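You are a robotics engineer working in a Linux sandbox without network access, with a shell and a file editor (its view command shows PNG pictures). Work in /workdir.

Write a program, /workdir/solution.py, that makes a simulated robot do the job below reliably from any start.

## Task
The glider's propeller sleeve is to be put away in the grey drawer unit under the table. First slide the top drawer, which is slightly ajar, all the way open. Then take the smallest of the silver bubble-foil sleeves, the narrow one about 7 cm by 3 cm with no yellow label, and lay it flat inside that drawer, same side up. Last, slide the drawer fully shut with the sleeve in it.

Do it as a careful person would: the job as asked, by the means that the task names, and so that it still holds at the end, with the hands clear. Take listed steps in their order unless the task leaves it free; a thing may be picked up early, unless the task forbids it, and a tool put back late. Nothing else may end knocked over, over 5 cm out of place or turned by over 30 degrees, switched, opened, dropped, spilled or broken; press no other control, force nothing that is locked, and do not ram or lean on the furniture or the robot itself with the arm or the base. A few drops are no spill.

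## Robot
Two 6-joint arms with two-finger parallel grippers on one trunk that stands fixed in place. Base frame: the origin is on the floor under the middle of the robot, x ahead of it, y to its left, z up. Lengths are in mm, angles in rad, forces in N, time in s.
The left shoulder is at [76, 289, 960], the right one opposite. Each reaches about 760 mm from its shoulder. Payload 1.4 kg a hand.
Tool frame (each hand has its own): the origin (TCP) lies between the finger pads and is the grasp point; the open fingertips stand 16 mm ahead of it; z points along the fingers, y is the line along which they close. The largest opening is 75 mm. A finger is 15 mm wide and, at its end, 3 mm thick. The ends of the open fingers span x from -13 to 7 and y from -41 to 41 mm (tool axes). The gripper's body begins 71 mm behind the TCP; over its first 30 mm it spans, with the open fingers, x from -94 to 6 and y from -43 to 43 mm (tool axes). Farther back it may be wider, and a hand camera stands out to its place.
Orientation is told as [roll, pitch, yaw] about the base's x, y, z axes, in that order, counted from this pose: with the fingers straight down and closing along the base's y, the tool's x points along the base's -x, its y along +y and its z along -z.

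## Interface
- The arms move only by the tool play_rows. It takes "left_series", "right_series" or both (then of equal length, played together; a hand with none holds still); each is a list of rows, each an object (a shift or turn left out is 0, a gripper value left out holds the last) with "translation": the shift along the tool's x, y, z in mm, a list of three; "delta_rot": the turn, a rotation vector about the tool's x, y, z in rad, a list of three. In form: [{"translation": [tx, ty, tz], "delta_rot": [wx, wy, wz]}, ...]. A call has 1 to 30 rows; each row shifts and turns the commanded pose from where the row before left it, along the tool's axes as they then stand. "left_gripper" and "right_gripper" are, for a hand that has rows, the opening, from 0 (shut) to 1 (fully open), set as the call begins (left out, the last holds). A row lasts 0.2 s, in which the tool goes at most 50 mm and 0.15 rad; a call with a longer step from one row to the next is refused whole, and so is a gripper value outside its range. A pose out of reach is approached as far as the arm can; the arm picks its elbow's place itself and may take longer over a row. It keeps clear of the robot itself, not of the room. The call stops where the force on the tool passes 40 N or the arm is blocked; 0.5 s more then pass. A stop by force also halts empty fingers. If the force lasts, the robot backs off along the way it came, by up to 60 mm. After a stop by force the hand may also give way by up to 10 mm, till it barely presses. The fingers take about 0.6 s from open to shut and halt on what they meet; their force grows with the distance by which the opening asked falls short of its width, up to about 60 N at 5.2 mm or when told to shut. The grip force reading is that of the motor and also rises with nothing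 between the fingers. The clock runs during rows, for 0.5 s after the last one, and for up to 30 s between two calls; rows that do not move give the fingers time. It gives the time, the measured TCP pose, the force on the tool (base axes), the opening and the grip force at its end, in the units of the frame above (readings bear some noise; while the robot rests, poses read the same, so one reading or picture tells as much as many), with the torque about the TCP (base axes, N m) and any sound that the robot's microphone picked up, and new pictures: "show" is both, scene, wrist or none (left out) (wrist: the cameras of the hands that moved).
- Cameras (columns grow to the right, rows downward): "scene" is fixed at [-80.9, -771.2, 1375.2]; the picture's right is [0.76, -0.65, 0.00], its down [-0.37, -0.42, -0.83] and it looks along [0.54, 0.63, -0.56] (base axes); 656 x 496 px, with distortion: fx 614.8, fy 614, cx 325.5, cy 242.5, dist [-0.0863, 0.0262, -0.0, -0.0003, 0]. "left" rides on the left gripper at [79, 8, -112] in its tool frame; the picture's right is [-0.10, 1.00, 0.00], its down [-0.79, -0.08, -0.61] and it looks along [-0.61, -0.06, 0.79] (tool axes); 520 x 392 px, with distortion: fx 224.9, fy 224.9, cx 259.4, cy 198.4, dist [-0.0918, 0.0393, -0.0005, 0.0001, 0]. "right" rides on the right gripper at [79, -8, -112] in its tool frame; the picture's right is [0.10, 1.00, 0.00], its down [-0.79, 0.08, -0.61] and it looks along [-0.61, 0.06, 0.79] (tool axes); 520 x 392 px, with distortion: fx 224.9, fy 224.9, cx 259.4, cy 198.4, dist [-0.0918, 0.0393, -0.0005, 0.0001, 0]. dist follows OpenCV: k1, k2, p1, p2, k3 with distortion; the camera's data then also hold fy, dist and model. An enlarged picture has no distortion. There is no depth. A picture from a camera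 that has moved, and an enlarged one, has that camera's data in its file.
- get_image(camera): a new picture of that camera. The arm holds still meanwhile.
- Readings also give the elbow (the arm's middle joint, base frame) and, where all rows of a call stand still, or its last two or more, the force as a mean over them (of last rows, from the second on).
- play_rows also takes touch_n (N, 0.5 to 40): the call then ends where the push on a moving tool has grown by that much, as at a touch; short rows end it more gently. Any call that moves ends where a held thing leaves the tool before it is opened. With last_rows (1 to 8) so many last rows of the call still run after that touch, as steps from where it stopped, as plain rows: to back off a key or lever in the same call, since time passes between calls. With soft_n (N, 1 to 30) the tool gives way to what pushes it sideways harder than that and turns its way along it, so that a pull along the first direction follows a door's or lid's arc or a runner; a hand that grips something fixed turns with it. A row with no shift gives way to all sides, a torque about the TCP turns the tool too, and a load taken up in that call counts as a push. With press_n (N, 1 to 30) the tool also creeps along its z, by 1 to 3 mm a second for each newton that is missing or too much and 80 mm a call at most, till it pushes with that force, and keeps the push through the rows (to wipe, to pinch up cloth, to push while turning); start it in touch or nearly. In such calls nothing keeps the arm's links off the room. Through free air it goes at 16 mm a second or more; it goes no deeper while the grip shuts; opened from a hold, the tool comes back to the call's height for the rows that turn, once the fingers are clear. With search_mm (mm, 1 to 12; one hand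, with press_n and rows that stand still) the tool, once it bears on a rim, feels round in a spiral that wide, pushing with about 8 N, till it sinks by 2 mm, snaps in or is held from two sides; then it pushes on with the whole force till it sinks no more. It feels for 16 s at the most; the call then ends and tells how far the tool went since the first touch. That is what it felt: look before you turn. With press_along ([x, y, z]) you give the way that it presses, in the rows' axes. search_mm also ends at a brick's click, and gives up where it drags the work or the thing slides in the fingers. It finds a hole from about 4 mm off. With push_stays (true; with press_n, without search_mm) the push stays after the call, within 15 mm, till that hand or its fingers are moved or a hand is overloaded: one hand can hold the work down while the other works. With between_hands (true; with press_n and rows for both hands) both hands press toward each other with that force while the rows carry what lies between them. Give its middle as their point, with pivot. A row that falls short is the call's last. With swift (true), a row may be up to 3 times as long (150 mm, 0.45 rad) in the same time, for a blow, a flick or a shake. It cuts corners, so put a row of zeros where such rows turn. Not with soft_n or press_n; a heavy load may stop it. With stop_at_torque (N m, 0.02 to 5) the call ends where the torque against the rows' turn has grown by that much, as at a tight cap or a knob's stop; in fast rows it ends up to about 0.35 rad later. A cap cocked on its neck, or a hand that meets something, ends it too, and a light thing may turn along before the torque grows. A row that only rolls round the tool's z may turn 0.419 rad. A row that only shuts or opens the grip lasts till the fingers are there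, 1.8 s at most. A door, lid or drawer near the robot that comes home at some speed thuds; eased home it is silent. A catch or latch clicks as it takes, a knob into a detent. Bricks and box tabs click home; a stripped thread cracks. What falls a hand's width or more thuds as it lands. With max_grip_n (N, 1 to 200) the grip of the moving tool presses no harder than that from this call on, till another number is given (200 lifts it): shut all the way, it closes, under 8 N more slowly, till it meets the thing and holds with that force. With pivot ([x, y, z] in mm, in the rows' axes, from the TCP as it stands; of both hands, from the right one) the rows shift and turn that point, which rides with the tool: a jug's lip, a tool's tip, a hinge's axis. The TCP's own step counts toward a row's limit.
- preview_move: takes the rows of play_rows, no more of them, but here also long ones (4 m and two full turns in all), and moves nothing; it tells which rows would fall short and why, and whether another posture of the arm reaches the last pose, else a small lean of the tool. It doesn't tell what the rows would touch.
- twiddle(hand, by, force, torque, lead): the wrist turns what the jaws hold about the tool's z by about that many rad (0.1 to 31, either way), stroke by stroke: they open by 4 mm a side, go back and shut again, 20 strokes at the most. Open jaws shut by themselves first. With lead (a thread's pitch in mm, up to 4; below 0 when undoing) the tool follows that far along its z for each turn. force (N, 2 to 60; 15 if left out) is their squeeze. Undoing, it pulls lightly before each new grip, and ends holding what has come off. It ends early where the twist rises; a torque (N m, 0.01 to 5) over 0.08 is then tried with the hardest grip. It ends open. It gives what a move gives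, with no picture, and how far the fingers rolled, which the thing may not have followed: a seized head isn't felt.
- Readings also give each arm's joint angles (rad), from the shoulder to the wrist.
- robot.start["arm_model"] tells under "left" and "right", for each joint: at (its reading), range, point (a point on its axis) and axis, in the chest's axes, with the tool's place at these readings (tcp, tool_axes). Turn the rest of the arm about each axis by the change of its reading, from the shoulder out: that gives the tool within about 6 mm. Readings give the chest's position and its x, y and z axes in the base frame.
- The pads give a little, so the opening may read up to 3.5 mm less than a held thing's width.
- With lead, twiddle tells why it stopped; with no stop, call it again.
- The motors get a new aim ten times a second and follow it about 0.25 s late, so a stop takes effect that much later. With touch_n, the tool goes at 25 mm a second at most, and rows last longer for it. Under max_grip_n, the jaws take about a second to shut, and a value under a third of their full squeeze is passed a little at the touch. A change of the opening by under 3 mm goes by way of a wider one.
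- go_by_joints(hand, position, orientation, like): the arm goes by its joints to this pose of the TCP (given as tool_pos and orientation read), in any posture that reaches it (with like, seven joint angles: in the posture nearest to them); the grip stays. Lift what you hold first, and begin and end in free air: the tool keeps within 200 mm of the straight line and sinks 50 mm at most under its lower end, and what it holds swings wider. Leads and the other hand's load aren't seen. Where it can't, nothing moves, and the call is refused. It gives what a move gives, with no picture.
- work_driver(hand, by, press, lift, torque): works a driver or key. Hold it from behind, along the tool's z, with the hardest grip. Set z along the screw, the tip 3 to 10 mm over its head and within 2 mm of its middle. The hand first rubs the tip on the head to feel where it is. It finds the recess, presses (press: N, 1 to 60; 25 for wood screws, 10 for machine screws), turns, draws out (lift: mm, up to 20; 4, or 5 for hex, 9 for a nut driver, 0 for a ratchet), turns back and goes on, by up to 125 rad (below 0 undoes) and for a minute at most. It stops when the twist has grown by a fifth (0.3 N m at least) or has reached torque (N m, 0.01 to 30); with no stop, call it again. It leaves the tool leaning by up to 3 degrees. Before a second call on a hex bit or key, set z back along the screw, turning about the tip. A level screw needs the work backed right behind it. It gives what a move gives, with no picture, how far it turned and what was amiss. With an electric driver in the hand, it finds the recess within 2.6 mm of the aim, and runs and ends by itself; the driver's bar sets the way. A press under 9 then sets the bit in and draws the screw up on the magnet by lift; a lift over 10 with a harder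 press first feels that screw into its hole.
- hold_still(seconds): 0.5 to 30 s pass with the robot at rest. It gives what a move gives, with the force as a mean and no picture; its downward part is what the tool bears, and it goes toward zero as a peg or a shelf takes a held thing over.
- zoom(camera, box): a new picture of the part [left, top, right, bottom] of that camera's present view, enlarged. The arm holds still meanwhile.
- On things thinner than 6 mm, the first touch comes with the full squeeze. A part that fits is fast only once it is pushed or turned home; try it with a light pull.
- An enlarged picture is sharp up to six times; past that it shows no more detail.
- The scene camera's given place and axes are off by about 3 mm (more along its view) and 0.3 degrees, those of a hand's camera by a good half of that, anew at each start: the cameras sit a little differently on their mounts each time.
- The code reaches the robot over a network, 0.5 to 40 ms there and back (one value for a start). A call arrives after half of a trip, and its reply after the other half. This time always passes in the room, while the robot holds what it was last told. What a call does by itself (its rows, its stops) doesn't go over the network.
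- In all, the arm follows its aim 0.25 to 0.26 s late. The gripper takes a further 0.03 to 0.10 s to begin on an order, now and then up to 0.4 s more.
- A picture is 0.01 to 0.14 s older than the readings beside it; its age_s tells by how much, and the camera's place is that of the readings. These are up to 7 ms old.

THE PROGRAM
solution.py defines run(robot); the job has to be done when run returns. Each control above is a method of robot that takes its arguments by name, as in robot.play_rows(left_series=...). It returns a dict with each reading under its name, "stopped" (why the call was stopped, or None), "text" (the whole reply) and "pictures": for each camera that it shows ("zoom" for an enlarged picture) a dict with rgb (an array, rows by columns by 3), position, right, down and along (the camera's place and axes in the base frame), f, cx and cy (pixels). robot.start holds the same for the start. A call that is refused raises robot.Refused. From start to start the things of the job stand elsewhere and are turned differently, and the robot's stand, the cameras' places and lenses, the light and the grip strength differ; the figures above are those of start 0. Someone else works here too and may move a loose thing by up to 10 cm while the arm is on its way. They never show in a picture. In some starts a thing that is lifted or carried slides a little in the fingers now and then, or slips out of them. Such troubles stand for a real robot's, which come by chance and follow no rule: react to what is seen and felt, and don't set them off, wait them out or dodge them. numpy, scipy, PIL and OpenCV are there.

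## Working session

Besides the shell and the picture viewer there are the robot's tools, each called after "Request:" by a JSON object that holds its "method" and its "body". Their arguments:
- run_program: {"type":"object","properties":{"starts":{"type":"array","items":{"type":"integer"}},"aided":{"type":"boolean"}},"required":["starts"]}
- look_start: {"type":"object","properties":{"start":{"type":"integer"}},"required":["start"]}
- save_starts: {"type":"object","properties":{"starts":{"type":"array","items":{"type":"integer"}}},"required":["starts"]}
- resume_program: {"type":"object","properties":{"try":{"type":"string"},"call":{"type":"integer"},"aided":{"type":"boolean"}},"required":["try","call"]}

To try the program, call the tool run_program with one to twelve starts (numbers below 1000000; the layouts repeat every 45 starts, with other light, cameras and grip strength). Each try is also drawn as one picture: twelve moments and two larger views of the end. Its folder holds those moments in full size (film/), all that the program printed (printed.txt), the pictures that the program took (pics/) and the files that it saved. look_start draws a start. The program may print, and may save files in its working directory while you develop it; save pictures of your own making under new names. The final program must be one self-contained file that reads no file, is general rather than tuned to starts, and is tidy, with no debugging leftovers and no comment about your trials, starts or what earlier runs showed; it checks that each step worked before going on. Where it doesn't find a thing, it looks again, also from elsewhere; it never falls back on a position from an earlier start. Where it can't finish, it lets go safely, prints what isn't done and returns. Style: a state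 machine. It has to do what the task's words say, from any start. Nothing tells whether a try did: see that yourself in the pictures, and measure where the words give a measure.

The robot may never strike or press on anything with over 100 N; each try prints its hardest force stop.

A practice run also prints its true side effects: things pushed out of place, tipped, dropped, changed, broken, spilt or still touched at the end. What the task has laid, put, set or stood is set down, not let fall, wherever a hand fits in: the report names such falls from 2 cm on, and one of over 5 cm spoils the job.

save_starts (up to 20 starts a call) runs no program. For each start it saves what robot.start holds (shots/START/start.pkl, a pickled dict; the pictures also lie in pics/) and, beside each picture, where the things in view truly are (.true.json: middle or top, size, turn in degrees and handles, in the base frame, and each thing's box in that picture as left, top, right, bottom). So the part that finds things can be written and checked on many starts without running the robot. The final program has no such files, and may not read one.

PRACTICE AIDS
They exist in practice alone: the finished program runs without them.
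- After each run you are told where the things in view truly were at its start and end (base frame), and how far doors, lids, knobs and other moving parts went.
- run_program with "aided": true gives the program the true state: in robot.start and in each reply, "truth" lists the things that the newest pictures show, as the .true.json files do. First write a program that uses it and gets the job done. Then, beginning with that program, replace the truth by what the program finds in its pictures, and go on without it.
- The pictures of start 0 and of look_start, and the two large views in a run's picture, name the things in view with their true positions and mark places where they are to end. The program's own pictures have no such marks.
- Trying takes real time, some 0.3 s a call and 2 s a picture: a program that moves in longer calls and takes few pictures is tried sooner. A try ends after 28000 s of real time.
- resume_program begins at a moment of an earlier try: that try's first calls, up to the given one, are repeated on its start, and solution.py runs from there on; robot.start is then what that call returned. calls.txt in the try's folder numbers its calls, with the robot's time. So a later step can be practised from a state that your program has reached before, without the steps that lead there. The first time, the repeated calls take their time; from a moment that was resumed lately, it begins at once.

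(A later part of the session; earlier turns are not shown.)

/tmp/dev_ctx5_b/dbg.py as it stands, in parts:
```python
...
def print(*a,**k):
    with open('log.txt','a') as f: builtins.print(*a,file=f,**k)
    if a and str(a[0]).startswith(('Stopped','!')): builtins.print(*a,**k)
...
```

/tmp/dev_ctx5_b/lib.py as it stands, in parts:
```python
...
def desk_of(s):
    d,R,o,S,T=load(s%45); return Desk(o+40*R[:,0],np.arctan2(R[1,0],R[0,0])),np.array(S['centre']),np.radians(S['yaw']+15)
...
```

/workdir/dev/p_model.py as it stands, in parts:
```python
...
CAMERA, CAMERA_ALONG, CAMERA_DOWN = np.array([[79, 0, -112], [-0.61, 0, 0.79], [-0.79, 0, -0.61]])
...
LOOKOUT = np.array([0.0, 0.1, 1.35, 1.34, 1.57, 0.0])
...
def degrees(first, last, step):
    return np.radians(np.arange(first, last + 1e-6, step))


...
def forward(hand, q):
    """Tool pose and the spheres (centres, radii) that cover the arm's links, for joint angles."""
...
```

```bash
cd /workdir/dev; cat p_vision.py
```

```text
# -------------------------------------------------------------------------------------- vision

def project(picture, points):
    """Pixel places of base-frame points; nan for those behind the camera or far out of view."""
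    ray = np.asarray(points, float) - picture["position"]
    depth = ray @ picture["along"]
    depth = np.where(depth > 5, depth, np.nan)
    x, y = ray @ picture["right"] / depth, ray @ picture["down"] / depth
    r2 = np.where(x * x + y * y < 3, x * x + y * y, np.nan)
    k1, k2, p1, p2, k3 = picture.get("dist", np.zeros(5))
    gain = 1 + r2 * (k1 + r2 * (k2 + r2 * k3))
    u = x * gain + 2 * p1 * x * y + p2 * (r2 + 2 * x * x)
    v = y * gain + 2 * p2 * x * y + p1 * (r2 + 2 * y * y)
    return np.stack([picture["f"] * u + picture["cx"], picture.get("fy", picture["f"]) * v + picture["cy"]], -1)


def sample(picture, points, image=None):
    """The picture's values at a 2-D array of points, and which of the points are in view."""
    image = picture["rgb"].astype(np.float32) if image is None else image
    uv = np.nan_to_num(project(picture, points), nan=-9).astype(np.float32)
    seen = (uv >= 0).all(-1) & (uv[..., 0] <= image.shape[1] - 1) & (uv[..., 1] <= image.shape[0] - 1)
    if "blind" in picture:
        seen &= cv2.remap(picture["blind"], uv[..., 0], uv[..., 1], cv2.INTER_NEAREST) == 0
    return cv2.remap(image, uv[..., 0], uv[..., 1], cv2.INTER_LINEAR), seen


def plane(xs, ys, z):
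    """A map of points on a level plane: x runs down the rows, y along the columns."""
    x, y = np.meshgrid(xs, ys, indexing="ij")
    return np.stack([x, y, np.full_like(x, z, dtype=float)], -1)


def yellowness(rgb):
    return np.maximum(np.minimum(rgb[..., 0], 1.35 * rgb[..., 1]) - rgb[..., 2], 0).astype(np.float32)


def find_corner(picture):
    """The front left corner of the cardboard-covered table top, roughly: (Desk, strength)."""
    yellow = yellowness(picture["rgb"].astype(np.float32))
    yellow = np.clip(yellow / np.percentile(yellow, 90), 0.35, 1)
    xs, ys = np.arange(200, 1300, 8.0), np.arange(-900, 900, 8.0)
    best = (0.0, None)
    for yaw in degrees(-75, 75, 2.5):
        axes = turn(UP, yaw)
        value, seen = sample(picture, plane(xs, ys, TABLE_Z) @ axes.T, yellow)

        def mean(rows, columns):
            """Mean over a rectangle whose place is counted in cells from each cell."""
            def total(a):
                sums = cv2.integral(np.pad(a.astype(np.float32), 80))
                i, j = np.ogrid[80:80 + len(xs), 80:80 + len(ys)]
                return (sums[i + rows[1], j + columns[1]] - sums[i + rows[0], j + columns[1]]
                        - sums[i + rows[1], j + columns[0]] + sums[i + rows[0], j + columns[0]])
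            count = total(seen)
            return np.where(count > 20, total(value * seen) / np.maximum(count, 1), np.nan)

        front = mean((0, 4), (-70, 0)) - mean((-4, 0), (-70, 0))
        left = mean((0, 32), (-4, 0)) - mean((0, 32), (0, 4))
        inside = mean((0, 32), (-60, 0)) - mean((-24, -8), (-60, 0))
        score = np.nan_to_num(np.maximum(front, 0) * np.maximum(left, 0) * np.maximum(inside, 0))
        i, j = np.unravel_index(score.argmax(), score.shape)
        if score[i, j] > best[0]:
            origin = axes @ [xs[i] - 4 - TABLE_FRONT, ys[j] - 4 - TABLE_LEFT, 0]
            best = (score[i, j], Desk(origin, yaw))
    return best[1], best[0]


def edge_points(picture, points):
    """Along each row of points, which runs off the table top: the column where the top ends."""
    rgb, seen = sample(picture, points)
    bright = cv2.GaussianBlur(np.log(rgb[..., 0] + rgb[..., 1] + 20), (0, 0), 1.2)
    drop = bright[:, :-4] - bright[:, 4:]
    yellow = yellowness(rgb)[:, :-4]
    drop *= (yellow > 0.55 * np.median(yellow[:, :10])) & seen[:, :-4] & seen[:, 4:]
    strong = drop > np.maximum(0.6 * drop.max(1, keepdims=True), 0.08)
    peak = strong & (drop >= np.roll(drop, 1, 1)) & (drop >= np.roll(drop, -1, 1))
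    rows = np.flatnonzero(peak.any(1))
    return rows, peak.argmax(1)[rows] + 2.0


def consensus_line(t, s, slopes):
    """The line s = a + b t that the most points lie on: a, b and how many do."""
    if len(t) < 8:
        return 0.0, 0.0, 0
    rest = s - slopes[:, None] * t
    near = np.abs(rest[:, :, None] - rest[:, None, :]) < 2.5
    i, j = np.unravel_index(near.sum(-1).argmax(), rest.shape)
    on = near[i, j]
    b, a = np.polyfit(t[on], s[on], 1) if len(slopes) > 1 else (slopes[0], rest[0, on].mean())
    return a, b, int(on.sum())


def find_desk(picture):
    """The desk frame from the table top's front and left edges, or None."""
    desk, strength = find_corner(picture)
    if strength < 0.004:
        return None
    for reach in (45, 20):
        across = np.arange(-reach, reach + 1.0)
        along = np.arange(TABLE_LEFT - 900, TABLE_LEFT - 15, 6.0)
        rows, at = edge_points(picture, desk.to_base(plane(TABLE_FRONT - across, along, TABLE_Z).swapaxes(0, 1)))
        shift, slope, front_count = consensus_line(along[rows], reach - at, np.linspace(-0.08, 0.08, 65))
        yaw = desk.yaw - np.arctan(slope)
        desk = Desk(desk.to_base([TABLE_FRONT + shift, 0, 0]) - TABLE_FRONT * level(yaw), yaw)
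        along = np.arange(TABLE_FRONT + 10, TABLE_FRONT + 280, 4.0)
        rows, at = edge_points(picture, desk.to_base(plane(along, TABLE_LEFT + across, TABLE_Z)))
        shift, _, left_count = consensus_line(along[rows], at - reach, np.zeros(1))
        desk = Desk(desk.to_base([0, shift, 0]), yaw)
    return desk if front_count >= 35 and left_count >= 15 else None


def hide_arms(picture, arms):
    """Mark the part of a scene picture that the arms cover."""
    blind = np.zeros(picture["rgb"].shape[:2], np.uint8)
    for arm in arms:
        p, R, centres, radii = forward(arm.hand, inverse(arm.hand, arm.p, arm.R)[0])
        spheres = np.vstack(hand_spheres(arm.width))
        centres, radii = np.vstack([centres, p + spheres[:, :3] @ R.T]), np.r_[radii, spheres[:, 3]] + 16
        sizes = picture["f"] * radii / ((centres - picture["position"]) @ picture["along"])
        for middle, size in zip(project(picture, centres), sizes):
            if np.isfinite(middle).all():
                cv2.circle(blind, middle.round().astype(int).tolist(), int(size), 1, -1)
    return dict(picture, blind=blind)


def hide_hand(picture, arm):
    """Mark the part of a hand camera's picture that its own fingers and gripper cover."""
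    blind = np.zeros(picture["rgb"].shape[:2], np.uint8)
    for side in (-1, 1):
        corners = [(x, side * (arm.width / 2 + y), z) for z, xs, ys in ((18, (-7, 8), (-2, 5)), (-58, (-50, 12), (-2, 30)))
                   for x in xs for y in ys]
        outline = project(picture, arm.p + np.array(corners) @ arm.R.T)
        cv2.fillConvexPoly(blind, cv2.convexHull(outline.round().astype(np.int32)), 1)
    blind[int(project(picture, arm.p - 52 * arm.R[:, 2])[1]):] = 1
    return dict(picture, blind=blind)


def patch(desk, low, high, z):
    """A map of base-frame points over a level rectangle of the desk frame and a rim round it."""
    xs, ys = (np.arange(low[k] - RIM * CELL, high[k] + (RIM + 1) * CELL, CELL) for k in (0, 1))
    return desk.to_base(plane(xs, ys, z))


def blur(values, seen, size):
    """The mean of the seen values round each cell, within about size mm."""
    weight = seen.astype(np.float32)
    return (cv2.GaussianBlur(values * weight, (0, 0), size / CELL)
            / (cv2.GaussianBlur(weight, (0, 0), size / CELL) + 1e-3))


def distance_to(mask):
    """How far each cell is from the nearest marked one."""
    return np.minimum(cv2.distanceTransform((~mask).astype(np.uint8), cv2.DIST_L2, 5), 1e4) * CELL


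def glitter(rgb, seen):
    """How much the brightness varies within a few millimetres of each cell."""
    light = np.log(rgb.sum(-1) + 30)
    return np.sqrt(np.maximum(blur(light ** 2, seen, 3) - blur(light, seen, 3) ** 2, 0))


def greyness(rgb, seen):
    """0 for the colour of the cardboard, which has to fill much of the map, and 1 for grey."""
    smooth = cv2.GaussianBlur(rgb, (0, 0), 1.2 / CELL)
    blueness = smooth[..., 2] / (smooth[..., 0] + 1)
    cardboard = np.percentile(blueness[seen], 25)
    return np.clip(((blueness - cardboard) / max(1 - cardboard, 0.2) - 0.12) / 0.25, 0, 1)


def match_sleeve(picture, desk, points, likeness, seen, clutter):
    """Where a patch of the sleeve's size has most likeness (0 to 1) and least clutter round it: Sighting."""
    offsets = plane(*[np.arange(-36, 37) * CELL] * 2, 0)[..., :2]
    sight = (points[len(points) // 2, points.shape[1] // 2] - picture["position"]) @ desk.axes
    smear = np.clip(sight[:2] / sight[2] * SLEEVE_HEIGHT / 2, -25, 25)
    weight = seen.astype(np.float32)
    inner = np.pad(np.ones(np.subtract(seen.shape, 2 * RIM), bool), RIM)
    best = None
    for angle in degrees(0, 172.5, 7.5):
        half_axes = turn(UP, angle)[:2, :2] * [SLEEVE_LENGTH / 2, SLEEVE_WIDTH / 2]
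        shape = half_axes @ half_axes.T + np.outer(smear, smear)

        def within(margin):
            return dot(offsets @ np.linalg.inv(shape + margin ** 2 * np.eye(2)), offsets) < 1

        def mean(values, kernel):
            kernel = (kernel / kernel.sum()).astype(np.float32)
            share = cv2.filter2D(weight, -1, kernel, borderType=cv2.BORDER_CONSTANT)
            total = cv2.filter2D(np.float32(values) * weight, -1, kernel, borderType=cv2.BORDER_CONSTANT)
            return total / np.maximum(share, 0.05), share

        inside, share = mean(likeness, within(0))
        around, known = mean(clutter, within(25) & ~within(10))
        score = (inside - 1.3 * around) * np.clip(share / 0.85, 0, 1) - 0.4 * np.maximum(0.85 - known, 0)
        score[~inner] = -1
        cell = np.unravel_index(score.argmax(), score.shape)
        if best is None or score[cell] > best.score:
            best = Sighting(score[cell], points[cell], desk.yaw + angle, picture["position"])
    return best


def find_on_table(picture, desk, low, high):
    """The sleeve between these corners (desk frame): a small grey, glittering thing on cardboard."""
    low, high = np.maximum(low[:2], [TABLE_FRONT - 15, -900]), np.minimum(high[:2], [900, TABLE_LEFT + 15])
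    if (high < low).any():
        return None
    points = patch(desk, low, high, TABLE_Z + SLEEVE_HEIGHT / 2)
    rgb, seen = sample(picture, points)
    if seen.sum() < 1500:
        return None
    grey = greyness(rgb, seen)
    light = np.log(rgb.sum(-1) + 30)
    dim = np.median(light[seen & (grey < 0.5)]) - blur(light, seen, 4)
    likeness = grey * np.clip((0.65 - dim) / 0.3, 0, 1) * np.clip(glitter(rgb, seen) / 0.08, 0.3, 1)
    return match_sleeve(picture, desk, points, likeness, seen, likeness)


def find_from_close_by(picture, desk, low, high):
    """As find_on_table, for a hand's camera: its height is unsure, so the sleeve's size in the picture sets it."""
    found = find_on_table(picture, desk, low, high)
    if found is None or found.score < 0.4:
        return found
    local = desk.to_local(found.centre)
    points = patch(desk, local - 40, local + 40, local[2])
    rgb, seen = sample(picture, points)
    grey = cv2.morphologyEx(np.uint8((greyness(rgb, seen) > 0.5) & seen), cv2.MORPH_CLOSE, np.ones((3, 3)))
    labels = cv2.connectedComponents(grey)[1]
    middle = labels[np.linalg.norm(points - found.centre, axis=-1) < 12]
    blob = labels == np.bincount(middle, minlength=2)[1:].argmax() + 1
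    if blob.sum() < 100:
        return found
    ray = points[blob].mean(0) - found.eye
    area, flank = blob.sum() * CELL ** 2, SLEEVE_FLANK * np.ptp(points[blob] @ np.cross(ray, UP)) / -ray[2]
    scale = (flank + np.sqrt(flank ** 2 + 4 * area * SLEEVE_AREA)) / (2 * area)
    partly_hidden = (blob & (distance_to(~seen) < 2.5)).sum() > 3
    scale = np.clip(scale, 0.6, 1.0 if partly_hidden else 1.5)
    raised = dict(picture, position=found.eye - (scale - 1) * ray[2] * UP)
    local = desk.to_local(found.eye + scale * ray)
    return find_on_table(raised, desk, local - 18, local + 18)


def fuse(close, far):
    """One sighting from a hand camera's and the scene camera's: a flat view tells range poorly."""
    if close is None or far is None or np.linalg.norm(close.centre - far.centre) > 50:
        return close or far
    ray = close.centre - close.eye
    ahead = unit(ray * [1, 1, 0])
    doubt = (0.7 * dot(ray, ahead) / ray[2]) ** 2
    return close._replace(centre=close.centre + doubt / (doubt + 1) * dot(far.centre - close.centre, ahead) * ahead)


def find_ridge(picture, middle, along, across, is_bar):
    """How far from middle, along across, the bright handle bar or wall top runs; None if none is seen.

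    The bar is darker on both sides; the wall only on its outer side, the one against across.
    """
    t, s = np.arange(-50, 51, 2.0)[:, None, None], np.arange(-56, 82)[None, :, None]
    best = (0.1, None)
    for slope in np.linspace(-0.12, 0.12, 9):
        rgb, seen = sample(picture, middle + t * along + (s + slope * t) * across)
        count = seen.sum(0)
        light = np.where(count > 8, (np.log(rgb[..., 2] + 10) * seen).sum(0) / np.maximum(count, 1), np.nan)
        flank = np.convolve(light, np.ones(5) / 5, "same")
        for k in range(16, 97):
            core = light[k - 5:k + 6].mean()
            if is_bar:
                steps = core - flank[k - 10], core - flank[k + 10:k + 35].max()
                score = 2 * min(steps) + 0.5 * max(steps)
            else:
                score = core - flank[k - 10] + 0.5 * min(core - flank[k + 10], 0.2) - 0.012 * abs(k - 56)
            if score > best[0]:
                best = (score, k - 56.0)
    return best[1]


def floor_map(picture, desk, low, high):
    """The drawer's floor between these corners: points, which are seen, their colour and darkness."""
    points = patch(desk, low, high, FLOOR_Z + 4)
    rgb, seen = sample(picture, points)
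    smooth = np.where(seen, blur(np.log(rgb[..., 1] + 10), seen, 1.5), 0).astype(np.float32)
    disc = cv2.getStructuringElement(cv2.MORPH_ELLIPSE, (31, 31))
    return points, seen, rgb, cv2.morphologyEx(smooth, cv2.MORPH_BLACKHAT, disc) * seen


def find_free_spots(picture, desk, slid):
    """Points of the open drawer's floor with room for the sleeve, and how much room each has."""
    points, seen, rgb, dark = floor_map(picture, desk, (FLOOR_X[0] - slid, -FLOOR_HALF), (0, FLOOR_HALF))
    local = desk.to_local(points)
    inside = (np.abs(local[..., 1]) < FLOOR_HALF) & (local[..., 0] > FLOOR_X[0] - slid)
    white = rgb[..., 1] + 10 > 0.3 * np.percentile(rgb[..., 1] * seen + 10, 95)
    room = np.minimum(distance_to(~inside | (dark > 0.35)), 1.4 * distance_to(~(seen & white)))
    free = ((room > 52) & (local[..., 0] < TABLE_FRONT - 85))[::14, ::14]
    return points[::14, ::14][free] - 4 * UP, room[::14, ::14][free]


def find_in_drawer(picture, desk, low, high):
    """The sleeve between these corners (desk frame) with its bubbles up: a grey, speckled patch by itself."""
    points, seen, rgb, dark = floor_map(picture, desk, low, high)
    along_x, along_y = np.gradient(np.log(rgb[..., 1] + 10))
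    xx, xy, yy = (blur(a, seen, 4) for a in (along_x ** 2, along_x * along_y, along_y ** 2))
    speckle = np.sqrt(np.maximum((xx + yy) / 2 - np.hypot((xx - yy) / 2, xy), 0))
    redness = blur(np.log((rgb[..., 0] + 10) / (rgb[..., 1] + 10)), seen, 1.5)
    redness -= np.median(redness[seen]) if seen.any() else 0
    other = distance_to(seen & ((redness > 0.5) | (redness < -0.2) | (blur(dark, seen, 3) > 1.05))) < 8
    likeness = np.clip((speckle - 0.015) / 0.015, 0, 1) * np.clip((blur(dark, seen, 2.5) - 0.08) / 0.15, 0, 1) * ~other
    return match_sleeve(picture, desk, points, likeness, seen, np.maximum(likeness, 2 * other))


def true_turn(picture, desk):
    """The small rotation (base frame) that sets a hand camera's picture square with the room's straight edges."""
    grey = np.clip(64 * np.log(picture["rgb"].mean(-1) / 6 + 1), 0, 255).astype(np.uint8)
    lines = cv2.createLineSegmentDetector().detect(grey)[0]
    if lines is None:
        return np.eye(3)
    ends = lines.reshape(-1, 2, 2).astype(float)
    length = np.linalg.norm(ends[:, 0] - ends[:, 1], axis=-1)
    column, row = np.clip(ends.mean(1), 0, np.array(grey.shape[::-1]) - 1).astype(int).T
    keep = (length > 14) & (cv2.dilate(picture["blind"], np.ones((13, 13)))[row, column] == 0)
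    if keep.sum() < 8:
        return np.eye(3)
    lens = np.array([[picture["f"], 0, picture["cx"]], [0, picture["fy"], picture["cy"]], [0, 0, 1]])
    flat = cv2.undistortPoints(ends[keep].reshape(-1, 1, 2), lens, np.array(picture["dist"])).reshape(-1, 2, 2)
    rays = flat @ np.array([picture["right"], picture["down"]]) + picture["along"]
    normals, weight = unit(np.cross(rays[:, 0], rays[:, 1])) @ desk.axes, np.minimum(length[keep], 90) / 30
    turns = np.stack(grid(*[degrees(-11, 11, 1)] * 3), -1)
    misses = np.abs(normals + np.cross(turns[:, None], normals)).min(-1)
    rotation = Rotation.from_rotvec(turns[(np.exp(-(misses / 0.02) ** 2) @ weight - 60 * dot(turns, turns)).argmax()])
    for spread in (0.025, 0.018, 0.012, 0.012):
        turned = rotation.apply(normals)
        axes = np.eye(3)[np.abs(turned).argmin(-1)]
        miss, slope = dot(turned, axes), np.cross(turned, axes)
        trust = slope.T * weight * np.exp(-(miss / spread) ** 2)
        rotation = Rotation.from_rotvec(-np.linalg.solve(trust @ slope + 0.1 * np.eye(3), trust @ miss)) * rotation
    return desk.axes @ rotation.as_matrix() @ desk.axes.T


def straighten(picture, desk):
    """A hand camera's picture with the hand's true attitude, and the height that goes with it."""
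    rotation = true_turn(picture, desk)
    axes = {name: rotation @ picture[name] for name in ("right", "down", "along")}
    tcp = picture["tcp"] + UP * ((rotation - np.eye(3)) @ picture["tool_axes"] @ [30, 0, 110])
    position = tcp + rotation @ (picture["position"] - picture["tcp"])
    return dict(picture, position=position, tcp=tcp, turned=rotation, **axes)
```

```bash
cd /workdir/dev; cat p_plan.py
```

```text
# ------------------------------------------------------------------------------------ planning

def room_for(desk, hand, p, R, opening, slid, fingers=False):
    """The arm's clearance at tool poses, counting little reach to spare as little room too."""
    q, slack = inverse(hand, p, np.broadcast_to(R, p.shape + (3,)))
    reached = (slack > 2) & (joint_margin(q) > 0.06)
    room = np.full(reached.shape, -100.0)
    room[reached] = desk.clearance(hand, q[reached], opening, np.broadcast_to(slid, room.shape)[reached], fingers)
    return np.minimum(room, 9 + slack)


def drawer_holds(kind):
    """Ways to take the shut drawer, in the desk frame: TCP, tool axes, cost; and the opening."""
    if kind == "handle":
        y, pitch, roll, swing = grid([-40, 0, 40], degrees(35, 65, 10), degrees(-90, 90, 180), degrees(-30, 30, 15))
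        R = attitude(0.0, pitch, roll) @ turn([0, 1, 0], swing)
        p = np.stack([0 * y, y, 0 * y + HANDLE_Z], -1)
        return p, R, 0.3 * np.abs(y) + 50 * np.abs(swing) + 60 * np.abs(pitch - 1), 36.0
    if kind == "wall":
        x, y, heading, pitch = grid(np.arange(105, 490, 25.0), [-WALL_Y, WALL_Y], [0, np.pi], degrees(50, 120, 10))
        p = np.stack([x, y, 0 * x + WALL_TOP - 15], -1)
        return p, attitude(heading, pitch), 30 + 30 * np.abs(pitch - np.pi / 2) + np.maximum(180 - x, 0) ** 2 / 40, 66.0
    y, heading, pitch, roll = grid([-210, -160, 160, 210], degrees(-30, 30, 15), degrees(25, 65, 10),
                                   degrees(-90, 90, 45))
    R = attitude(heading, pitch, roll)
    p = np.stack([0 * y + PANEL_X[0] - 4, y, 0 * y + HANDLE_Z + 5], -1) - TIP * R[..., 2]
    return p, R, 60 * np.abs(heading) + 30 * np.abs(pitch - 0.6), 0.0


def plan_stroke(desk, slid, goal, kinds, busy_hand, missed, margin=12):
    """The hold that moves the drawer farthest from slid toward goal (both: how far it is out).

    Places where the hand has missed its hold are shunned. The arm keeps margin mm clear where it can.
    """
    way = np.sign(goal - slid) if abs(goal - slid) > 1 else np.sign(goal - TRAVEL / 2)
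    stations = np.r_[np.arange(slid, goal, 20 * way), goal, goal + 15 * way]
    best = None
    for kind, hand in itertools.product(kinds, HANDS):
        p, R, cost, opening = drawer_holds(kind)
        p, R = desk.to_base(p), desk.axes @ R
        back = -STAND_OFF * (desk.inward + 0 * p if kind == "panel" else R[..., 2])
        if kind == "panel":
            back = 0.5 * back
        start = p - slid * desk.inward
        cost = cost + sum(100 * (np.linalg.norm(start - place, axis=-1) < 35) for place in missed)
        room = np.minimum(room_for(desk, hand, start, R, opening, slid),
                          room_for(desk, hand, start + back, R, opening, slid))
        for k in np.flatnonzero(room > margin):
            along = p[k] - stations[:, None] * desk.inward
            rooms = np.minimum.accumulate(room_for(desk, hand, along, R[k], opening, stations))
            can_end = (rooms > margin) & (room_for(desk, hand, along + back[k], R[k], opening, stations) > margin)
            last = bool(can_end[-2] and rooms[-1] > margin - 6) and (kind == "panel" or goal > 0)
            ends = np.flatnonzero(can_end & (np.abs(stations - goal) > 50))
            if not last and len(ends) < 3:
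                continue
            end = -2 if last else ends[-1]
            score = (abs(stations[end] - slid) + 100 * last - cost[k] + 3 * min(room[k], rooms[end], 35)
                     + 20 * (hand == busy_hand))
            if best is None or score > best.score:
                best = Stroke(score, kind, hand, start[k], R[k], back[k], opening, stations[end], last)
    if best is None and margin <= 0:
        raise Trouble("no hold on the drawer is in reach")
    return best or plan_stroke(desk, slid, goal, kinds, busy_hand, missed, margin - 4)


def resting(point, R):
    """The TCP at which the fingertips stand on the level surface at this point."""
    lowest = np.minimum(-6 * R[..., 2, 0], 7 * R[..., 2, 0])
    return point - TIP * R[..., 2] - lowest[..., None] * UP


def plan_look(desk, hand, targets, slid):
    """Tool poses, best first, from which the hand's camera sees the targets past the fingertips."""
    middle = targets.mean(0)
    swing, pitch, roll, distance = grid(degrees(-90, 90, 15), degrees(40, 130, 10), degrees(-90, 90, 90),
                                        [220, 280, 340, 400])
    R = attitude(heading_of(middle - arm_root(hand)) + swing, pitch, roll)
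    sight = R @ unit(CAMERA_ALONG - 0.45 * CAMERA_DOWN)
    eye = middle - distance[:, None] * sight
    rays = (targets - eye[:, None]) @ R
    depth = np.maximum(rays @ CAMERA_ALONG, 1)
    covered = (np.abs(rays[..., 1]) < 1.05 * depth) & (np.abs(rays @ CAMERA_DOWN / depth + 0.49) < 0.37)
    score = covered.mean(1) - 1.2 * sight[:, 2] - distance / 1500 - 0.05 * np.abs(roll)
    p = eye - R @ CAMERA
    clear = np.flatnonzero(room_for(desk, hand, p, R, FULL_OPENING, slid, fingers=True) > 25)
    return [(score[k], p[k], R[k]) for k in clear[np.argsort(-score[clear])]]


def plan_grasp(desk, sleeve, slid, flattest, offsets=(-8, 0, 8)):
    """The best grasp across the sleeve, the fingers at least flattest degrees below level; or None.

    Jaws that close askew turn the sleeve into line.
    """
    skew, flip, pitch, off = grid(degrees(-42, 42, 6), [0, np.pi], degrees(flattest, 110, 4), offsets)
    heading = sleeve.axis + flip + skew
    R = attitude(heading, pitch)
    ahead = 9 * np.cos(pitch)[:, None] * level(heading)
    p = resting(sleeve.centre - SLEEVE_HEIGHT / 2 * UP + off[:, None] * level(sleeve.axis) + ahead, R)
    cost = (35 * np.abs(skew) + 50 * skew ** 2 + 0.8 * np.abs(off) + 10 * np.abs(pitch - 1.4)
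            + 50 * np.maximum(0.95 - pitch, 0))
    opening = FULL_OPENING if sleeve.centre[2] > TABLE_Z else 56.0
    best = None
    for hand in HANDS:
        room = room_for(desk, hand, p, R, opening, slid)
        clear = room > 12
        for rise in (18, LIFT):
            above = room_for(desk, hand, p[clear] + rise * UP, R[clear], opening, slid, fingers=True)
            room[clear] = np.minimum(room[clear], above + 4)
        score = np.where(room > 12, 1.5 * np.minimum(room, 28) - cost, -np.inf)
        k = score.argmax()
        if np.isfinite(score[k]) and (best is None or score[k] > best.score):
            eye_height = (p[k] + R[k] @ CAMERA - sleeve.centre)[2]
            rise = max(HOVER, 150 * np.tan(min(0.42, pitch[k] + 0.02)) - eye_height)
            best = Touch(score[k], hand, p[k], R[k], rise, opening, None)
    return best


def plan_rake(desk, sleeve, slid, share):
    """Where to set the shut fingertips down behind the sleeve, and the pull that brings it nearer; or None.

    With a share under 1 they come down on its far slope instead of on the table.
    """
    lengths = np.arange(0, 171, 10.0)
    swing, pitch, roll = grid(degrees(-30, 30, 10), degrees(28, 58, 6), np.radians([-105, -90, -75, 0, 75, 90, 105]))
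    best = None
    for way in level(degrees(0, 345, 15)):
        goals = sleeve.centre + lengths[:, None] * way
        x, y, _ = desk.to_local(goals).T
        far = np.min([np.linalg.norm((goals - arm_root(hand))[:, :2], axis=-1) for hand in HANDS], 0)
        allowed = ((x >= min(TABLE_FRONT + 45, x[0])) & (x < max(x[0], 120)) & (y <= max(TABLE_LEFT - 50, y[0]))
                   & (far < far[0] - 25))
        loss = np.maximum(far - 590, 0) + 0.25 * lengths + 0.3 * np.maximum(TABLE_FRONT + 70 - x, 0)
        if not allowed.any():
            continue
        n = np.where(allowed, loss, np.inf).argmin()
        lengthwise = abs(dot(way, level(sleeve.axis)))
        extent = np.hypot(SLEEVE_LENGTH * lengthwise, SLEEVE_WIDTH * np.sqrt(1 - lengthwise ** 2)) / 2
        start = sleeve.centre - SLEEVE_HEIGHT / 2 * UP - share * (extent + 16) * way
        pull = (lengths[n] + 8 * share) * way
        for hand in HANDS:
            heading = heading_of(sleeve.centre - arm_root(hand)) + swing
            R = attitude(heading, pitch, roll)
            p = resting(start, R)
            room = np.min([room_for(desk, hand, p + t * pull, R, 0, slid) for t in (0, 0.5, 1)], 0)
            trailing = -dot(level(heading), way)
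            score = np.minimum(room, 25) + 10 * trailing - loss[n] - 40 * lengthwise ** 2
            score[(room < 11) | (trailing < -0.1)] = -np.inf
            k = score.argmax()
            if np.isfinite(score[k]) and (best is None or score[k] > best.score):
                best = Touch(score[k], hand, p[k], R[k], HOVER, 0.0, pull)
    return best


def plan_touch(desk, sleeve, slid):
    """The surest next move: a steep grasp, else raking the sleeve nearer, else a flat grasp; or None."""
    if sleeve.centre[2] < TABLE_Z:
        return plan_grasp(desk, sleeve, slid, STEEP)
    return (plan_grasp(desk, sleeve, slid, STEEP) or plan_rake(desk, sleeve, slid, 1.0)
            or plan_grasp(desk, sleeve, slid, 14) or plan_rake(desk, sleeve, slid, 0.6)
            or plan_grasp(desk, sleeve, slid, 10, (-26, -17, 17, 26)) or plan_rake(desk, sleeve, slid, 0.2))


def plan_transfer(desk, grasp, sleeve, slid):
    """The shift along the table's edge that brings a sleeve in flat fingers within reach of steep ones; or None."""
    x, y, _ = desk.to_local(sleeve.centre)
    best_score, best = -np.inf, None
    for inside, aside in itertools.product((40, 55, 70), range(-200, 101, 50)):
        shift = desk.axes @ [TABLE_FRONT + inside - x, min(aside, TABLE_LEFT - 50 - y), 0]
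        way = grasp.p + np.array([shift / 2 + LIFT * UP, shift + LIFT * UP, shift])
        if room_for(desk, grasp.hand, way, grasp.R, grasp.opening, slid).min() > 12:
            moved = sleeve._replace(centre=sleeve.centre + shift, axis=heading_of(grasp.R[:, 2]))
            steep = plan_grasp(desk, moved, slid, STEEP)
            if steep and steep.score + 0.2 * inside > best_score:
                best_score, best = steep.score + 0.2 * inside, shift
    return best


def blend(poses, step=20.0):
    """Points and tool axes along the straight lines through the poses."""
    points, axes = [], []
    for (p0, R0), (p1, R1) in zip(poses, poses[1:]):
        twist = Rotation.from_matrix(R0.T @ R1).as_rotvec()
        t = np.linspace(0, 1, 2 + int(max(np.linalg.norm(p1 - p0) / step, np.linalg.norm(twist) / 0.1)))[:, None]
        points.append(p0 + t * (p1 - p0))
        axes.append(R0 @ Rotation.from_rotvec(t * twist).as_matrix())
    return np.vstack(points), np.vstack(axes)


def plan_carry(desk, grasp, sleeve, spots, space, slid, margin):
    """Poses that take the held sleeve low across the table and down onto one of the free spots."""
    heading, tilt = heading_of(grasp.R[:, 1]) - np.pi / 2, np.arctan2(-grasp.R[2, 2], -grasp.R[2, 0])
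    ends = (sleeve.centre - grasp.p + np.outer([-0.5, 0, 0.5], SLEEVE_LENGTH * level(heading))) @ grasp.R * [1, 0, 1]

    def is_clear(poses):
        p, R = blend(poses)
        p = within_reach(grasp.hand, p, R)
        return (desk.gap(p[:, None] + ends @ np.swapaxes(R, 1, 2), slid).min() > 2 * margin
                and room_for(desk, grasp.hand, p, R, 25, slid, fingers=True).min() > margin)

    lifted = (grasp.p + LIFT * UP, grasp.R)
    here = desk.to_local(lifted[0])
    leads = [[lifted]]
    if here[2] > TABLE_Z:
        y, swing, pitch = grid(np.clip(here[1], -150, [110, 150, 190, 260, 330]), degrees(-75, 75, 15),
                               degrees(14, 110, 8))
        R = attitude(heading + swing, pitch)
        on, off = (desk.to_base(np.stack([0 * y + x, y, 0 * y + here[2]], -1))
                   for x in (min(here[0], TABLE_FRONT + 20), TABLE_FRONT - 55))
        room = np.minimum(*(room_for(desk, grasp.hand, p, R, 25, slid, fingers=True) for p in (on, off)))
        cost = 20 * np.abs(swing) + 40 * np.abs(pitch - tilt) + 0.3 * y - np.minimum(room, 30)
        leads = ([lifted, (on[i], R[i]), (off[i], R[i])] for i in np.argsort(cost) if room[i] > margin + 3)
        leads = list(itertools.islice(filter(is_clear, leads), 6))
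    k, swing, pitch = grid(np.arange(len(spots)), degrees(-90, 90, 15), np.maximum(tilt + degrees(-24, 24, 8), 0.84))
    R = attitude(heading + swing, pitch)
    p = resting(spots[k], R) * UP + (spots[k] - R @ ends[1]) * (1 - UP)
    room = np.minimum(*(room_for(desk, grasp.hand, p + rise * UP, R, 50, slid) for rise in (0, 90)))
    cost = (150 * np.abs(pitch - tilt) + 10 * np.abs(swing) - 2 * np.minimum(room, 35) - 2 * np.minimum(space[k], 75)
            + 0.05 * np.linalg.norm(p - grasp.p, axis=-1))
    for i in [i for i in np.argsort(cost) if room[i] > margin + 3][:100]:
        for lead, drop in itertools.product(leads, (60, 130, 0)):
            height = max(here[2] - drop - p[i, 2], 60)
            way = [(p[i] + height * UP, R[i]), (p[i] + 45 * UP, R[i])]
            if is_clear(lead[-1:] + way):
                return lead[1:] + way + [(p[i], R[i])]
    return None
```

Request:
{"method": "run_program", "body": {"starts": [231,245,227,235], "aided": true}}

```text
start 231: the program ran to its end; ended at 249 s after 142 calls; force stops 0; side effects: none; picture: runs/030_start231/film.png
truly, at the start (base frame, mm): top table drawer unit drawer middle [635.0, -408.0, 588.0], slid to 40.0 (shut 0.0, open 445.0); padded propeller sleeve middle [763.0, -16.0, 804.0], turned 153.0 degrees
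truly, at the end (base frame, mm): top table drawer unit drawer middle [663.0, -436.0, 588.0], slid to 0.0 (shut 0.0, open 445.0); padded propeller sleeve middle [784.0, -364.0, 583.0], turned 159.0 degrees
truly, parts that move: top table drawer unit drawer slides from 0 (shut) to 445 (open) mm: 40 at the start, 0 to 445 on the way, 0 at the end; second table drawer unit drawer slides from 0 (shut) to 445 (open) mm: 0 at the start, 0 to 0 on the way, 0 at the end; calibrate button slides from 0 (shut) to 2 (open) mm: -0 at the start, -0 to -0 on the way, -0 at the end; third table drawer unit drawer slides from 0 (shut) to 445 (open) mm: 0 at the start, 0 to 0 on the way, 0 at the end; throttle stick turns from -28 (shut) to 28 (open) degrees: -28 at the start, -28 to -28 on the way, -28 at the end; transmitter power switch slides from 0 (shut) to 12 (open) mm: 0 at the start, 0 to 0 on the way, 0 at the end; aileron stick turns from -28 (shut) to 28 (open) degrees: -0 at the start, -0 to -0 on the way, -0 at the end; rate switch turns from -18 (shut) to 18 (open) degrees: -18 at the start, -18 to -18 on the way, -18 at the end
! surv look open2 insp find appr find appr touc pick tran find appr touc pick lay_ chec shut2 <click> fini

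start 245: the program ran to its end; ended at 221 s after 122 calls; force stops 0; side effects: none; picture: runs/030_start245/film.png
truly, at the start (base frame, mm): top table drawer unit drawer middle [634.0, -337.0, 588.0], slid to 40.0 (shut 0.0, open 445.0); padded propeller sleeve middle [761.0, 18.0, 804.0], turned 12.0 degrees
truly, at the end (base frame, mm): top table drawer unit drawer middle [663.0, -366.0, 588.0], slid to 0.0 (shut 0.0, open 445.0); padded propeller sleeve middle [815.0, -311.0, 583.0], turned -33.0 degrees
truly, parts that move: top table drawer unit drawer slides from 0 (shut) to 445 (open) mm: 40 at the start, 0 to 445 on the way, 0 at the end; second table drawer unit drawer slides from 0 (shut) to 445 (open) mm: 0 at the start, 0 to 0 on the way, 0 at the end; third table drawer unit drawer slides from 0 (shut) to 445 (open) mm: 0 at the start, 0 to 0 on the way, 0 at the end; calibrate button slides from 0 (shut) to 2 (open) mm: -0 at the start, -0 to -0 on the way, -0 at the end; throttle stick turns from -28 (shut) to 28 (open) degrees: -28 at the start, -28 to -28 on the way, -28 at the end; transmitter power switch slides from 0 (shut) to 12 (open) mm: 0 at the start, 0 to 0 on the way, 0 at the end; aileron stick turns from -28 (shut) to 28 (open) degrees: -0 at the start, -0 to -0 on the way, -0 at the end; rate switch turns from -18 (shut) to 18 (open) degrees: -18 at the start, -18 to -18 on the way, -18 at the end
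! surv look open2 insp find appr touc pick tran find appr touc pick lay_ chec shut2 <click> fini

start 227: the program ran to its end; ended at 340 s after 253 calls; force stops 0; side effects: none; picture: runs/030_start227/film.png
truly, at the start (base frame, mm): top table drawer unit drawer middle [887.0, -190.0, 588.0], slid to 40.0 (shut 0.0, open 445.0); padded propeller sleeve middle [769.0, 172.0, 804.0], turned -125.0 degrees
truly, at the end (base frame, mm): top table drawer unit drawer middle [887.0, -190.0, 588.0], slid to 40.0 (shut 0.0, open 445.0); padded propeller sleeve middle [769.0, 172.0, 804.0], turned -125.0 degrees
truly, parts that move: top table drawer unit drawer slides from 0 (shut) to 445 (open) mm: 40 at the start, 40 to 40 on the way, 40 at the end; second table drawer unit drawer slides from 0 (shut) to 445 (open) mm: 0 at the start, 0 to 0 on the way, 0 at the end; third table drawer unit drawer slides from 0 (shut) to 445 (open) mm: 0 at the start, 0 to 0 on the way, 0 at the end; calibrate button slides from 0 (shut) to 2 (open) mm: -0 at the start, -0 to -0 on the way, -0 at the end
Stopped: the step 'open_drawer' keeps failing. Not done: open the drawer; lay the sleeve in the drawer; shut the drawer.
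! surv look open30 [short]

start 235: the program ran to its end; ended at 13 s after 8 calls; force stops 0; side effects: none; picture: runs/030_start235/film.png
truly, at the start (base frame, mm): top table drawer unit drawer middle [726.0, 387.0, 588.0], slid to 40.0 (shut 0.0, open 445.0); padded propeller sleeve middle [488.0, 492.0, 804.0], turned 107.0 degrees; calibrate button middle [632.0, 590.0, 842.0], slid to -0.0 (shut 0.0, open 2.0)
truly, at the end (base frame, mm): top table drawer unit drawer middle [726.0, 387.0, 588.0], slid to 40.0 (shut 0.0, open 445.0); padded propeller sleeve middle [488.0, 492.0, 804.0], turned 107.0 degrees
truly, parts that move: top table drawer unit drawer slides from 0 (shut) to 445 (open) mm: 40 at the start, 40 to 40 on the way, 40 at the end; calibrate button slides from 0 (shut) to 2 (open) mm: -0 at the start, -0 to -0 on the way, -0 at the end
Stopped: no hold on the drawer is in reach. Not done: open the drawer; lay the sleeve in the drawer; shut the drawer.
! surv look open
```

```bash
cd /workdir/dev; cat lg.sh vw.py; for s in 231 245 227 235; do echo "--- $s"; grep -E "find_desk|true_turn|pic " ../runs/030_start$s/log.txt | head -12 | cut -c1-160; done; ls ../runs/030_start227/ ../runs/030_start227/pics | head -30
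```

```text
#!/bin/sh
# lg.sh run from-pattern [lines]
awk "/$2/{f=1} f" /workdir/runs/$1/log.txt | sed "s/'stops so far[^']*',\? \?//; s/ \[\]$//; s/ rot=\[[^]]*\]//; s/  */ /g; s/\[ /[/g" | head -${3:-40} | cut -c1-${4:-170}
# vw.py run n n n ... : pictures by Spy call number
import sys
from lib import *
from PIL import ImageDraw
fs=[]
for a in sys.argv[1:]:
    if '_' in a: pics={r['n']:fn for s,r,c,P,fn in run_pics(a)}; run=a
    else: fs.append((run+' '+a,pics[int(a)]))
cols=3; w,h=(520,392) if len(fs)<=9 else (400,302)
if len(fs)>9: cols=4
W=Image.new('RGB',(w*cols,h*((len(fs)+cols-1)//cols)))
for i,(n,f) in enumerate(fs):
    im=Image.open(f).convert('RGB').resize((w,h)).point(lambda v:255*(v/255)**0.8); ImageDraw.Draw(im).text((3,3),n,fill=(0,255,255)); W.paste(im,((i%cols)*w,(i//cols)*h))
W.save('/tmp/a.png')
--- 231
  pic 3 survey ['scene'] ([763.0, -16.0, 804.0], 168.0, 0) 40.0
  pic 4 survey ['scene'] ([763.0, -16.0, 804.0], 168.0, 0) 40.0
  pic 7 look_around ['left'] ([763.0, -16.0, 804.0], 168.0, 0) 40.0
    find_desk None
  pic 11 look_around ['left'] ([763.0, -16.0, 804.0], 168.0, 0) 40.0
    find_desk [ 499.1 -265.3    0. ] -47.6
    true_turn [-0.4  0.9 -1.3]
    find_desk [ 481.  -276.8    0. ] -47.5
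  pic 15 hold_handle ['right'] ([763.0, -16.0, 804.0], 168.0, 0) 40.0
  pic 27 hold_wall ['left'] ([763.0, -16.0, 804.0], 168.0, 0) 312.4
  pic 51 inspect_drawer ['left'] ([763.0, -16.0, 804.0], 168.0, 0) 445.0
    true_turn [ 0.5  1.2 -1.1]
--- 245
  pic 3 survey ['scene'] ([761.0, 18.0, 804.0], 27.0, 0) 40.0
  pic 4 survey ['scene'] ([761.0, 18.0, 804.0], 27.0, 0) 40.0
  pic 7 look_around ['left'] ([761.0, 18.0, 804.0], 27.0, 0) 40.0
    find_desk None
  pic 11 look_around ['left'] ([761.0, 18.0, 804.0], 27.0, 0) 40.0
    find_desk [ 551.8 -218.4    0. ] -43.5
    true_turn [2.4 2.1 0.6]
    find_desk [ 509.6 -204.7    0. ] -43.3
  pic 15 hold_handle ['right'] ([761.0, 18.0, 804.0], 27.0, 0) 40.0
  pic 27 hold_wall ['left'] ([761.0, 18.0, 804.0], 27.0, 0) 281.0
  pic 51 inspect_drawer ['left'] ([761.0, 18.0, 804.0], 27.0, 0) 445.0
    true_turn [3.2 1.4 0.6]
--- 227
  pic 3 survey ['scene'] ([769.0, 172.0, 804.0], -110.0, 0) 40.0
  pic 4 survey ['scene'] ([769.0, 172.0, 804.0], -110.0, 0) 40.0
  pic 7 look_around ['left'] ([769.0, 172.0, 804.0], -110.0, 0) 40.0
    find_desk [ 660.1 -183.7    0. ] -4.0
    true_turn [-2.1 -0.2 -2.2]
    find_desk [ 662.3 -213.4    0. ] -3.8
  pic 11 hold_handle ['right'] ([769.0, 172.0, 804.0], -110.0, 0) 40.0
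  pic 19 hold_handle ['right'] ([769.0, 172.0, 804.0], -110.0, 0) 40.0
  pic 27 hold_handle ['right'] ([769.0, 172.0, 804.0], -110.0, 0) 40.0
  pic 35 hold_handle ['right'] ([769.0, 172.0, 804.0], -110.0, 0) 40.0
  pic 43 hold_handle ['right'] ([769.0, 172.0, 804.0], -110.0, 0) 40.0
  pic 51 hold_handle ['right'] ([769.0, 172.0, 804.0], -110.0, 0) 40.0
--- 235
  pic 3 survey ['scene'] ([488.0, 492.0, 804.0], 122.0, 0) 40.0
  pic 4 survey ['scene'] ([488.0, 492.0, 804.0], 122.0, 0) 40.0
  pic 7 look_around ['left'] ([488.0, 492.0, 804.0], 122.0, 0) 40.0
    find_desk [758.9 119.4   0. ] 48.0
    true_turn [0.2 1.7 0.7]
    find_desk [748.2 122.8   0. ] 48.2
../runs/030_start227/:
calls.txt
film
film.png
log.txt
pics
printed.txt
rec.pkl
solution.py

../runs/030_start227/pics:
000_left.json
000_left.png
000_right.json
000_right.png
000_scene.json
000_scene.png
004_scene.json
004_scene.png
005_scene.json
005_scene.png
008_left.json
008_left.png
014_right.json
014_right.png
024_right.json
024_right.png
034_right.json
034_right.png
044_right.json
```

```bash
cd /workdir/dev; python3 vw.py 030_start231 7 11 030_start245 11 030_start227 7 11 030_start235 7; cat lib.py; cat ../runs/030_start227/pics/004_scene.json | head -c 600
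```

```text
import os
_here=os.path.dirname(os.path.abspath(__file__))
for _f in ('p_model','p_motion','p_vision','p_plan'):
    if os.path.exists(f'{_here}/{_f}.py'): exec(compile(open(f'{_here}/{_f}.py').read(),f'{_here}/{_f}.py','exec'))
from util import load,pic,Image,json,pickle
def desk_of(s):
    d,R,o,S,T=load(s%45); return Desk(o+40*R[:,0],np.arctan2(R[1,0],R[0,0])),np.array(S['centre']),np.radians(S['yaw']+15)
class FakeRobot:
    def __init__(s,d): s.start=d
def arms_of(d): return [Arm(FakeRobot(d),h) for h in HANDS]
import glob
def run_pics(pattern):
    """(start, rec, picture) for all recorded pictures"""
    for f in sorted(glob.glob(f'/workdir/runs/{pattern}/rec.pkl')):
        dn=os.path.dirname(f); s=int(dn.split('start')[-1]); rec=pickle.load(open(f,'rb'))
        files=[x for x in sorted(glob.glob(dn+'/pics/*.png')) if not os.path.basename(x).startswith('000')]
        items=[(r,c) for r in rec for c in r['cams']]
        if len(files)!=len(items): continue
        for (r,c),fn in zip(items,files):
            P=pic(fn)
            for k in ('position','right','down','along'): P[k]=np.array(P[k],float)
            yield s,r,c,P,fn
def arm_for(r,cam,P,width=75):
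    if cam+'_tool_pos' in r['read']: return Arm(FakeRobot(r['read']),cam)
    d=load(0)[0]; A=Arm(FakeRobot(d),cam); Q=d['pictures'][cam]
    C0=np.stack([Q['right'],Q['down'],Q['along']],1); C=np.stack([P['right'],P['down'],P['along']],1)
    M=C@C0.T; A.p=P['position']+M@(A.p-Q['position']); A.R=M@A.R; A.width=width; return A
{"position": [357.0, 760.2, 1478.4], "right": [-0.9596, -0.2813, 0.0], "down": [-0.1743, 0.5947, -0.7848], "along": [0.2207, -0.7531, -0.6197], "f": 614.8, "cx": 325.5, "cy": 242.5, "fy": 614.0, "dist": [-0.0863, 0.0262, -0.0, -0.0003, 0], "model": "radial", "age_s": 0.106}
```

View /tmp/a.png

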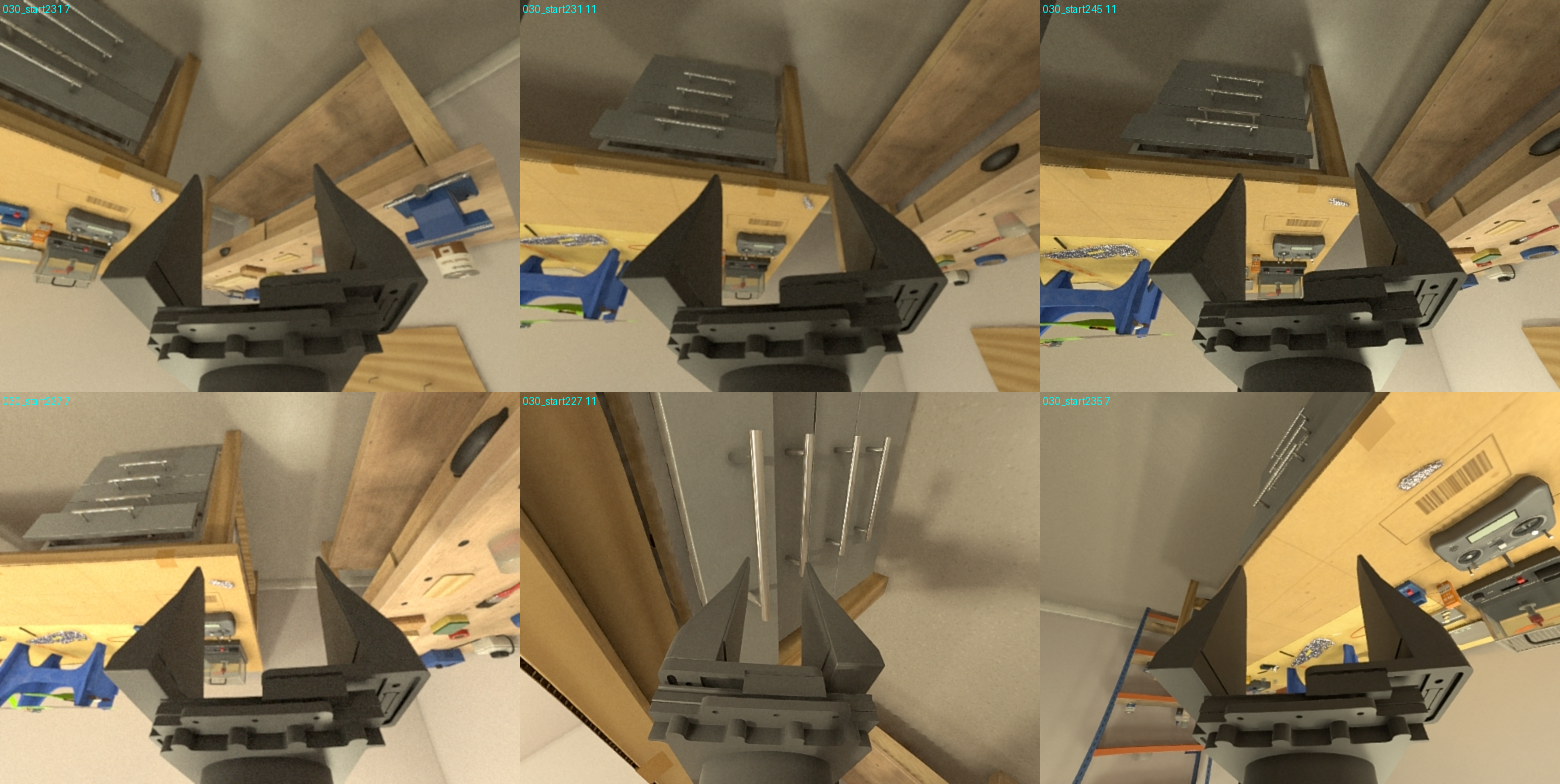

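```bash
cd /workdir/dev; ./lg.sh 030_start227 "== open_drawer" 24; python3 -c "
from lib import *
for s in (231,245,227,235):
    d=desk_of(s)[0]; print(s,d.origin,np.degrees(d.yaw))
print(forward('left',LOOKOUT)[0], forward('left',LOOKOUT)[0]+forward('left',LOOKOUT)[1]@CAMERA)
"
```

```text
== open_drawer slid 40
 plan_stroke handle right 40->240 False head -4 pitch 45 roll -90
 22r r t=19.0 p=[571.7 -208.3 652. ] err=[-1.3 -0.9 1.5] F=[-2.9 -1.4 3.8] w=35.9 gf=0.1 
 pic 11 hold_handle ['right'] ([769.0, 172.0, 804.0], -110.0, 0) 40.0
 find_ridge 18.0
 11r r t=22.7 p=[638.6 -207.9 619.9] err=[3.5 3.7 6.2] F=[-7.5 -1.7 5.8] w=35.9 gf=0.1 
 1r r t=24.2 p=[638.2 -208.2 619.7] err=[3.1 3.4 6. ] F=[-2.9 -0.9 3.7] w=0.0 gf=0.0 
 1r r t=25.0 p=[640.6 -208.7 621.2] err=[1.1 3.2 3.1] F=[-4.5 -1.6 2. ] w=0.0 gf=0.0 
 1r r t=25.9 p=[641.6 -208.6 621.9] err=[2.1 3.3 3.8] F=[-3. -0.7 3.1] w=35.9 gf=0.1 
 7r r t=27.8 p=[587.5 -209.9 658.8] err=[-2.6 -1.4 -8.8] F=[3.6 1.2 -3.6] w=35.9 gf=0.1 
== open_drawer slid 40
 plan_stroke handle right 40->260 False head -22 pitch 34 roll -100
 5r r t=29.5 p=[575.1 -147.7 644.4] err=[4. 1.3 4.6] F=[-3.3 -2.7 4.6] w=35.9 gf=0.0 
 pic 19 hold_handle ['right'] ([769.0, 172.0, 804.0], -110.0, 0) 40.0
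 find_ridge 12.0
 11r r t=33.3 p=[634.7 -168.5 616.8] err=[2.7 2.8 6. ] F=[-10.2 -5.1 7.5] w=35.9 gf=0.1 
 1r r t=35.0 p=[635.2 -167.8 617.3] err=[3.2 3.5 6.5] F=[0.3 0.7 2.3] w=0.0 gf=0.1 
 1r r t=35.7 p=[635.2 -169.7 616.9] err=[-0.8 1.8 0.3] F=[-3.1 -1.6 2.7] w=0.0 gf=0.1 
 1r r t=36.6 p=[636.5 -169. 618.1] err=[0.5 2.5 1.5] F=[-4.2 -0.4 3.4] w=35.9 gf=0.1 
 7r r t=38.6 p=[580. -152. 646.1] err=[-1.9 -2.3 -9.3] F=[4.9 2.6 -3.8] w=35.9 gf=0.0 
== open_drawer slid 40
 plan_stroke handle right 40->220 False head -4 pitch 45 roll -90
 6r r t=40.5 p=[566.9 -246. 642.3] err=[-3.5 1.3 -8.2] F=[3.6 0.8 -4.7] w=35.9 gf=0.0 
 pic 27 hold_handle ['right'] ([769.0, 172.0, 804.0], -110.0, 0) 40.0
231 [ 496.3 -270.3    0. ] -45.0
245 [ 496.3 -199.3    0. ] -45.0
227 [ 692. -190.    0.] 0.0
235 [588.3 249.3   0. ] 45.0
[ 383.5  299.9 1071.2] [ 270.7  300.  1149.1]
```

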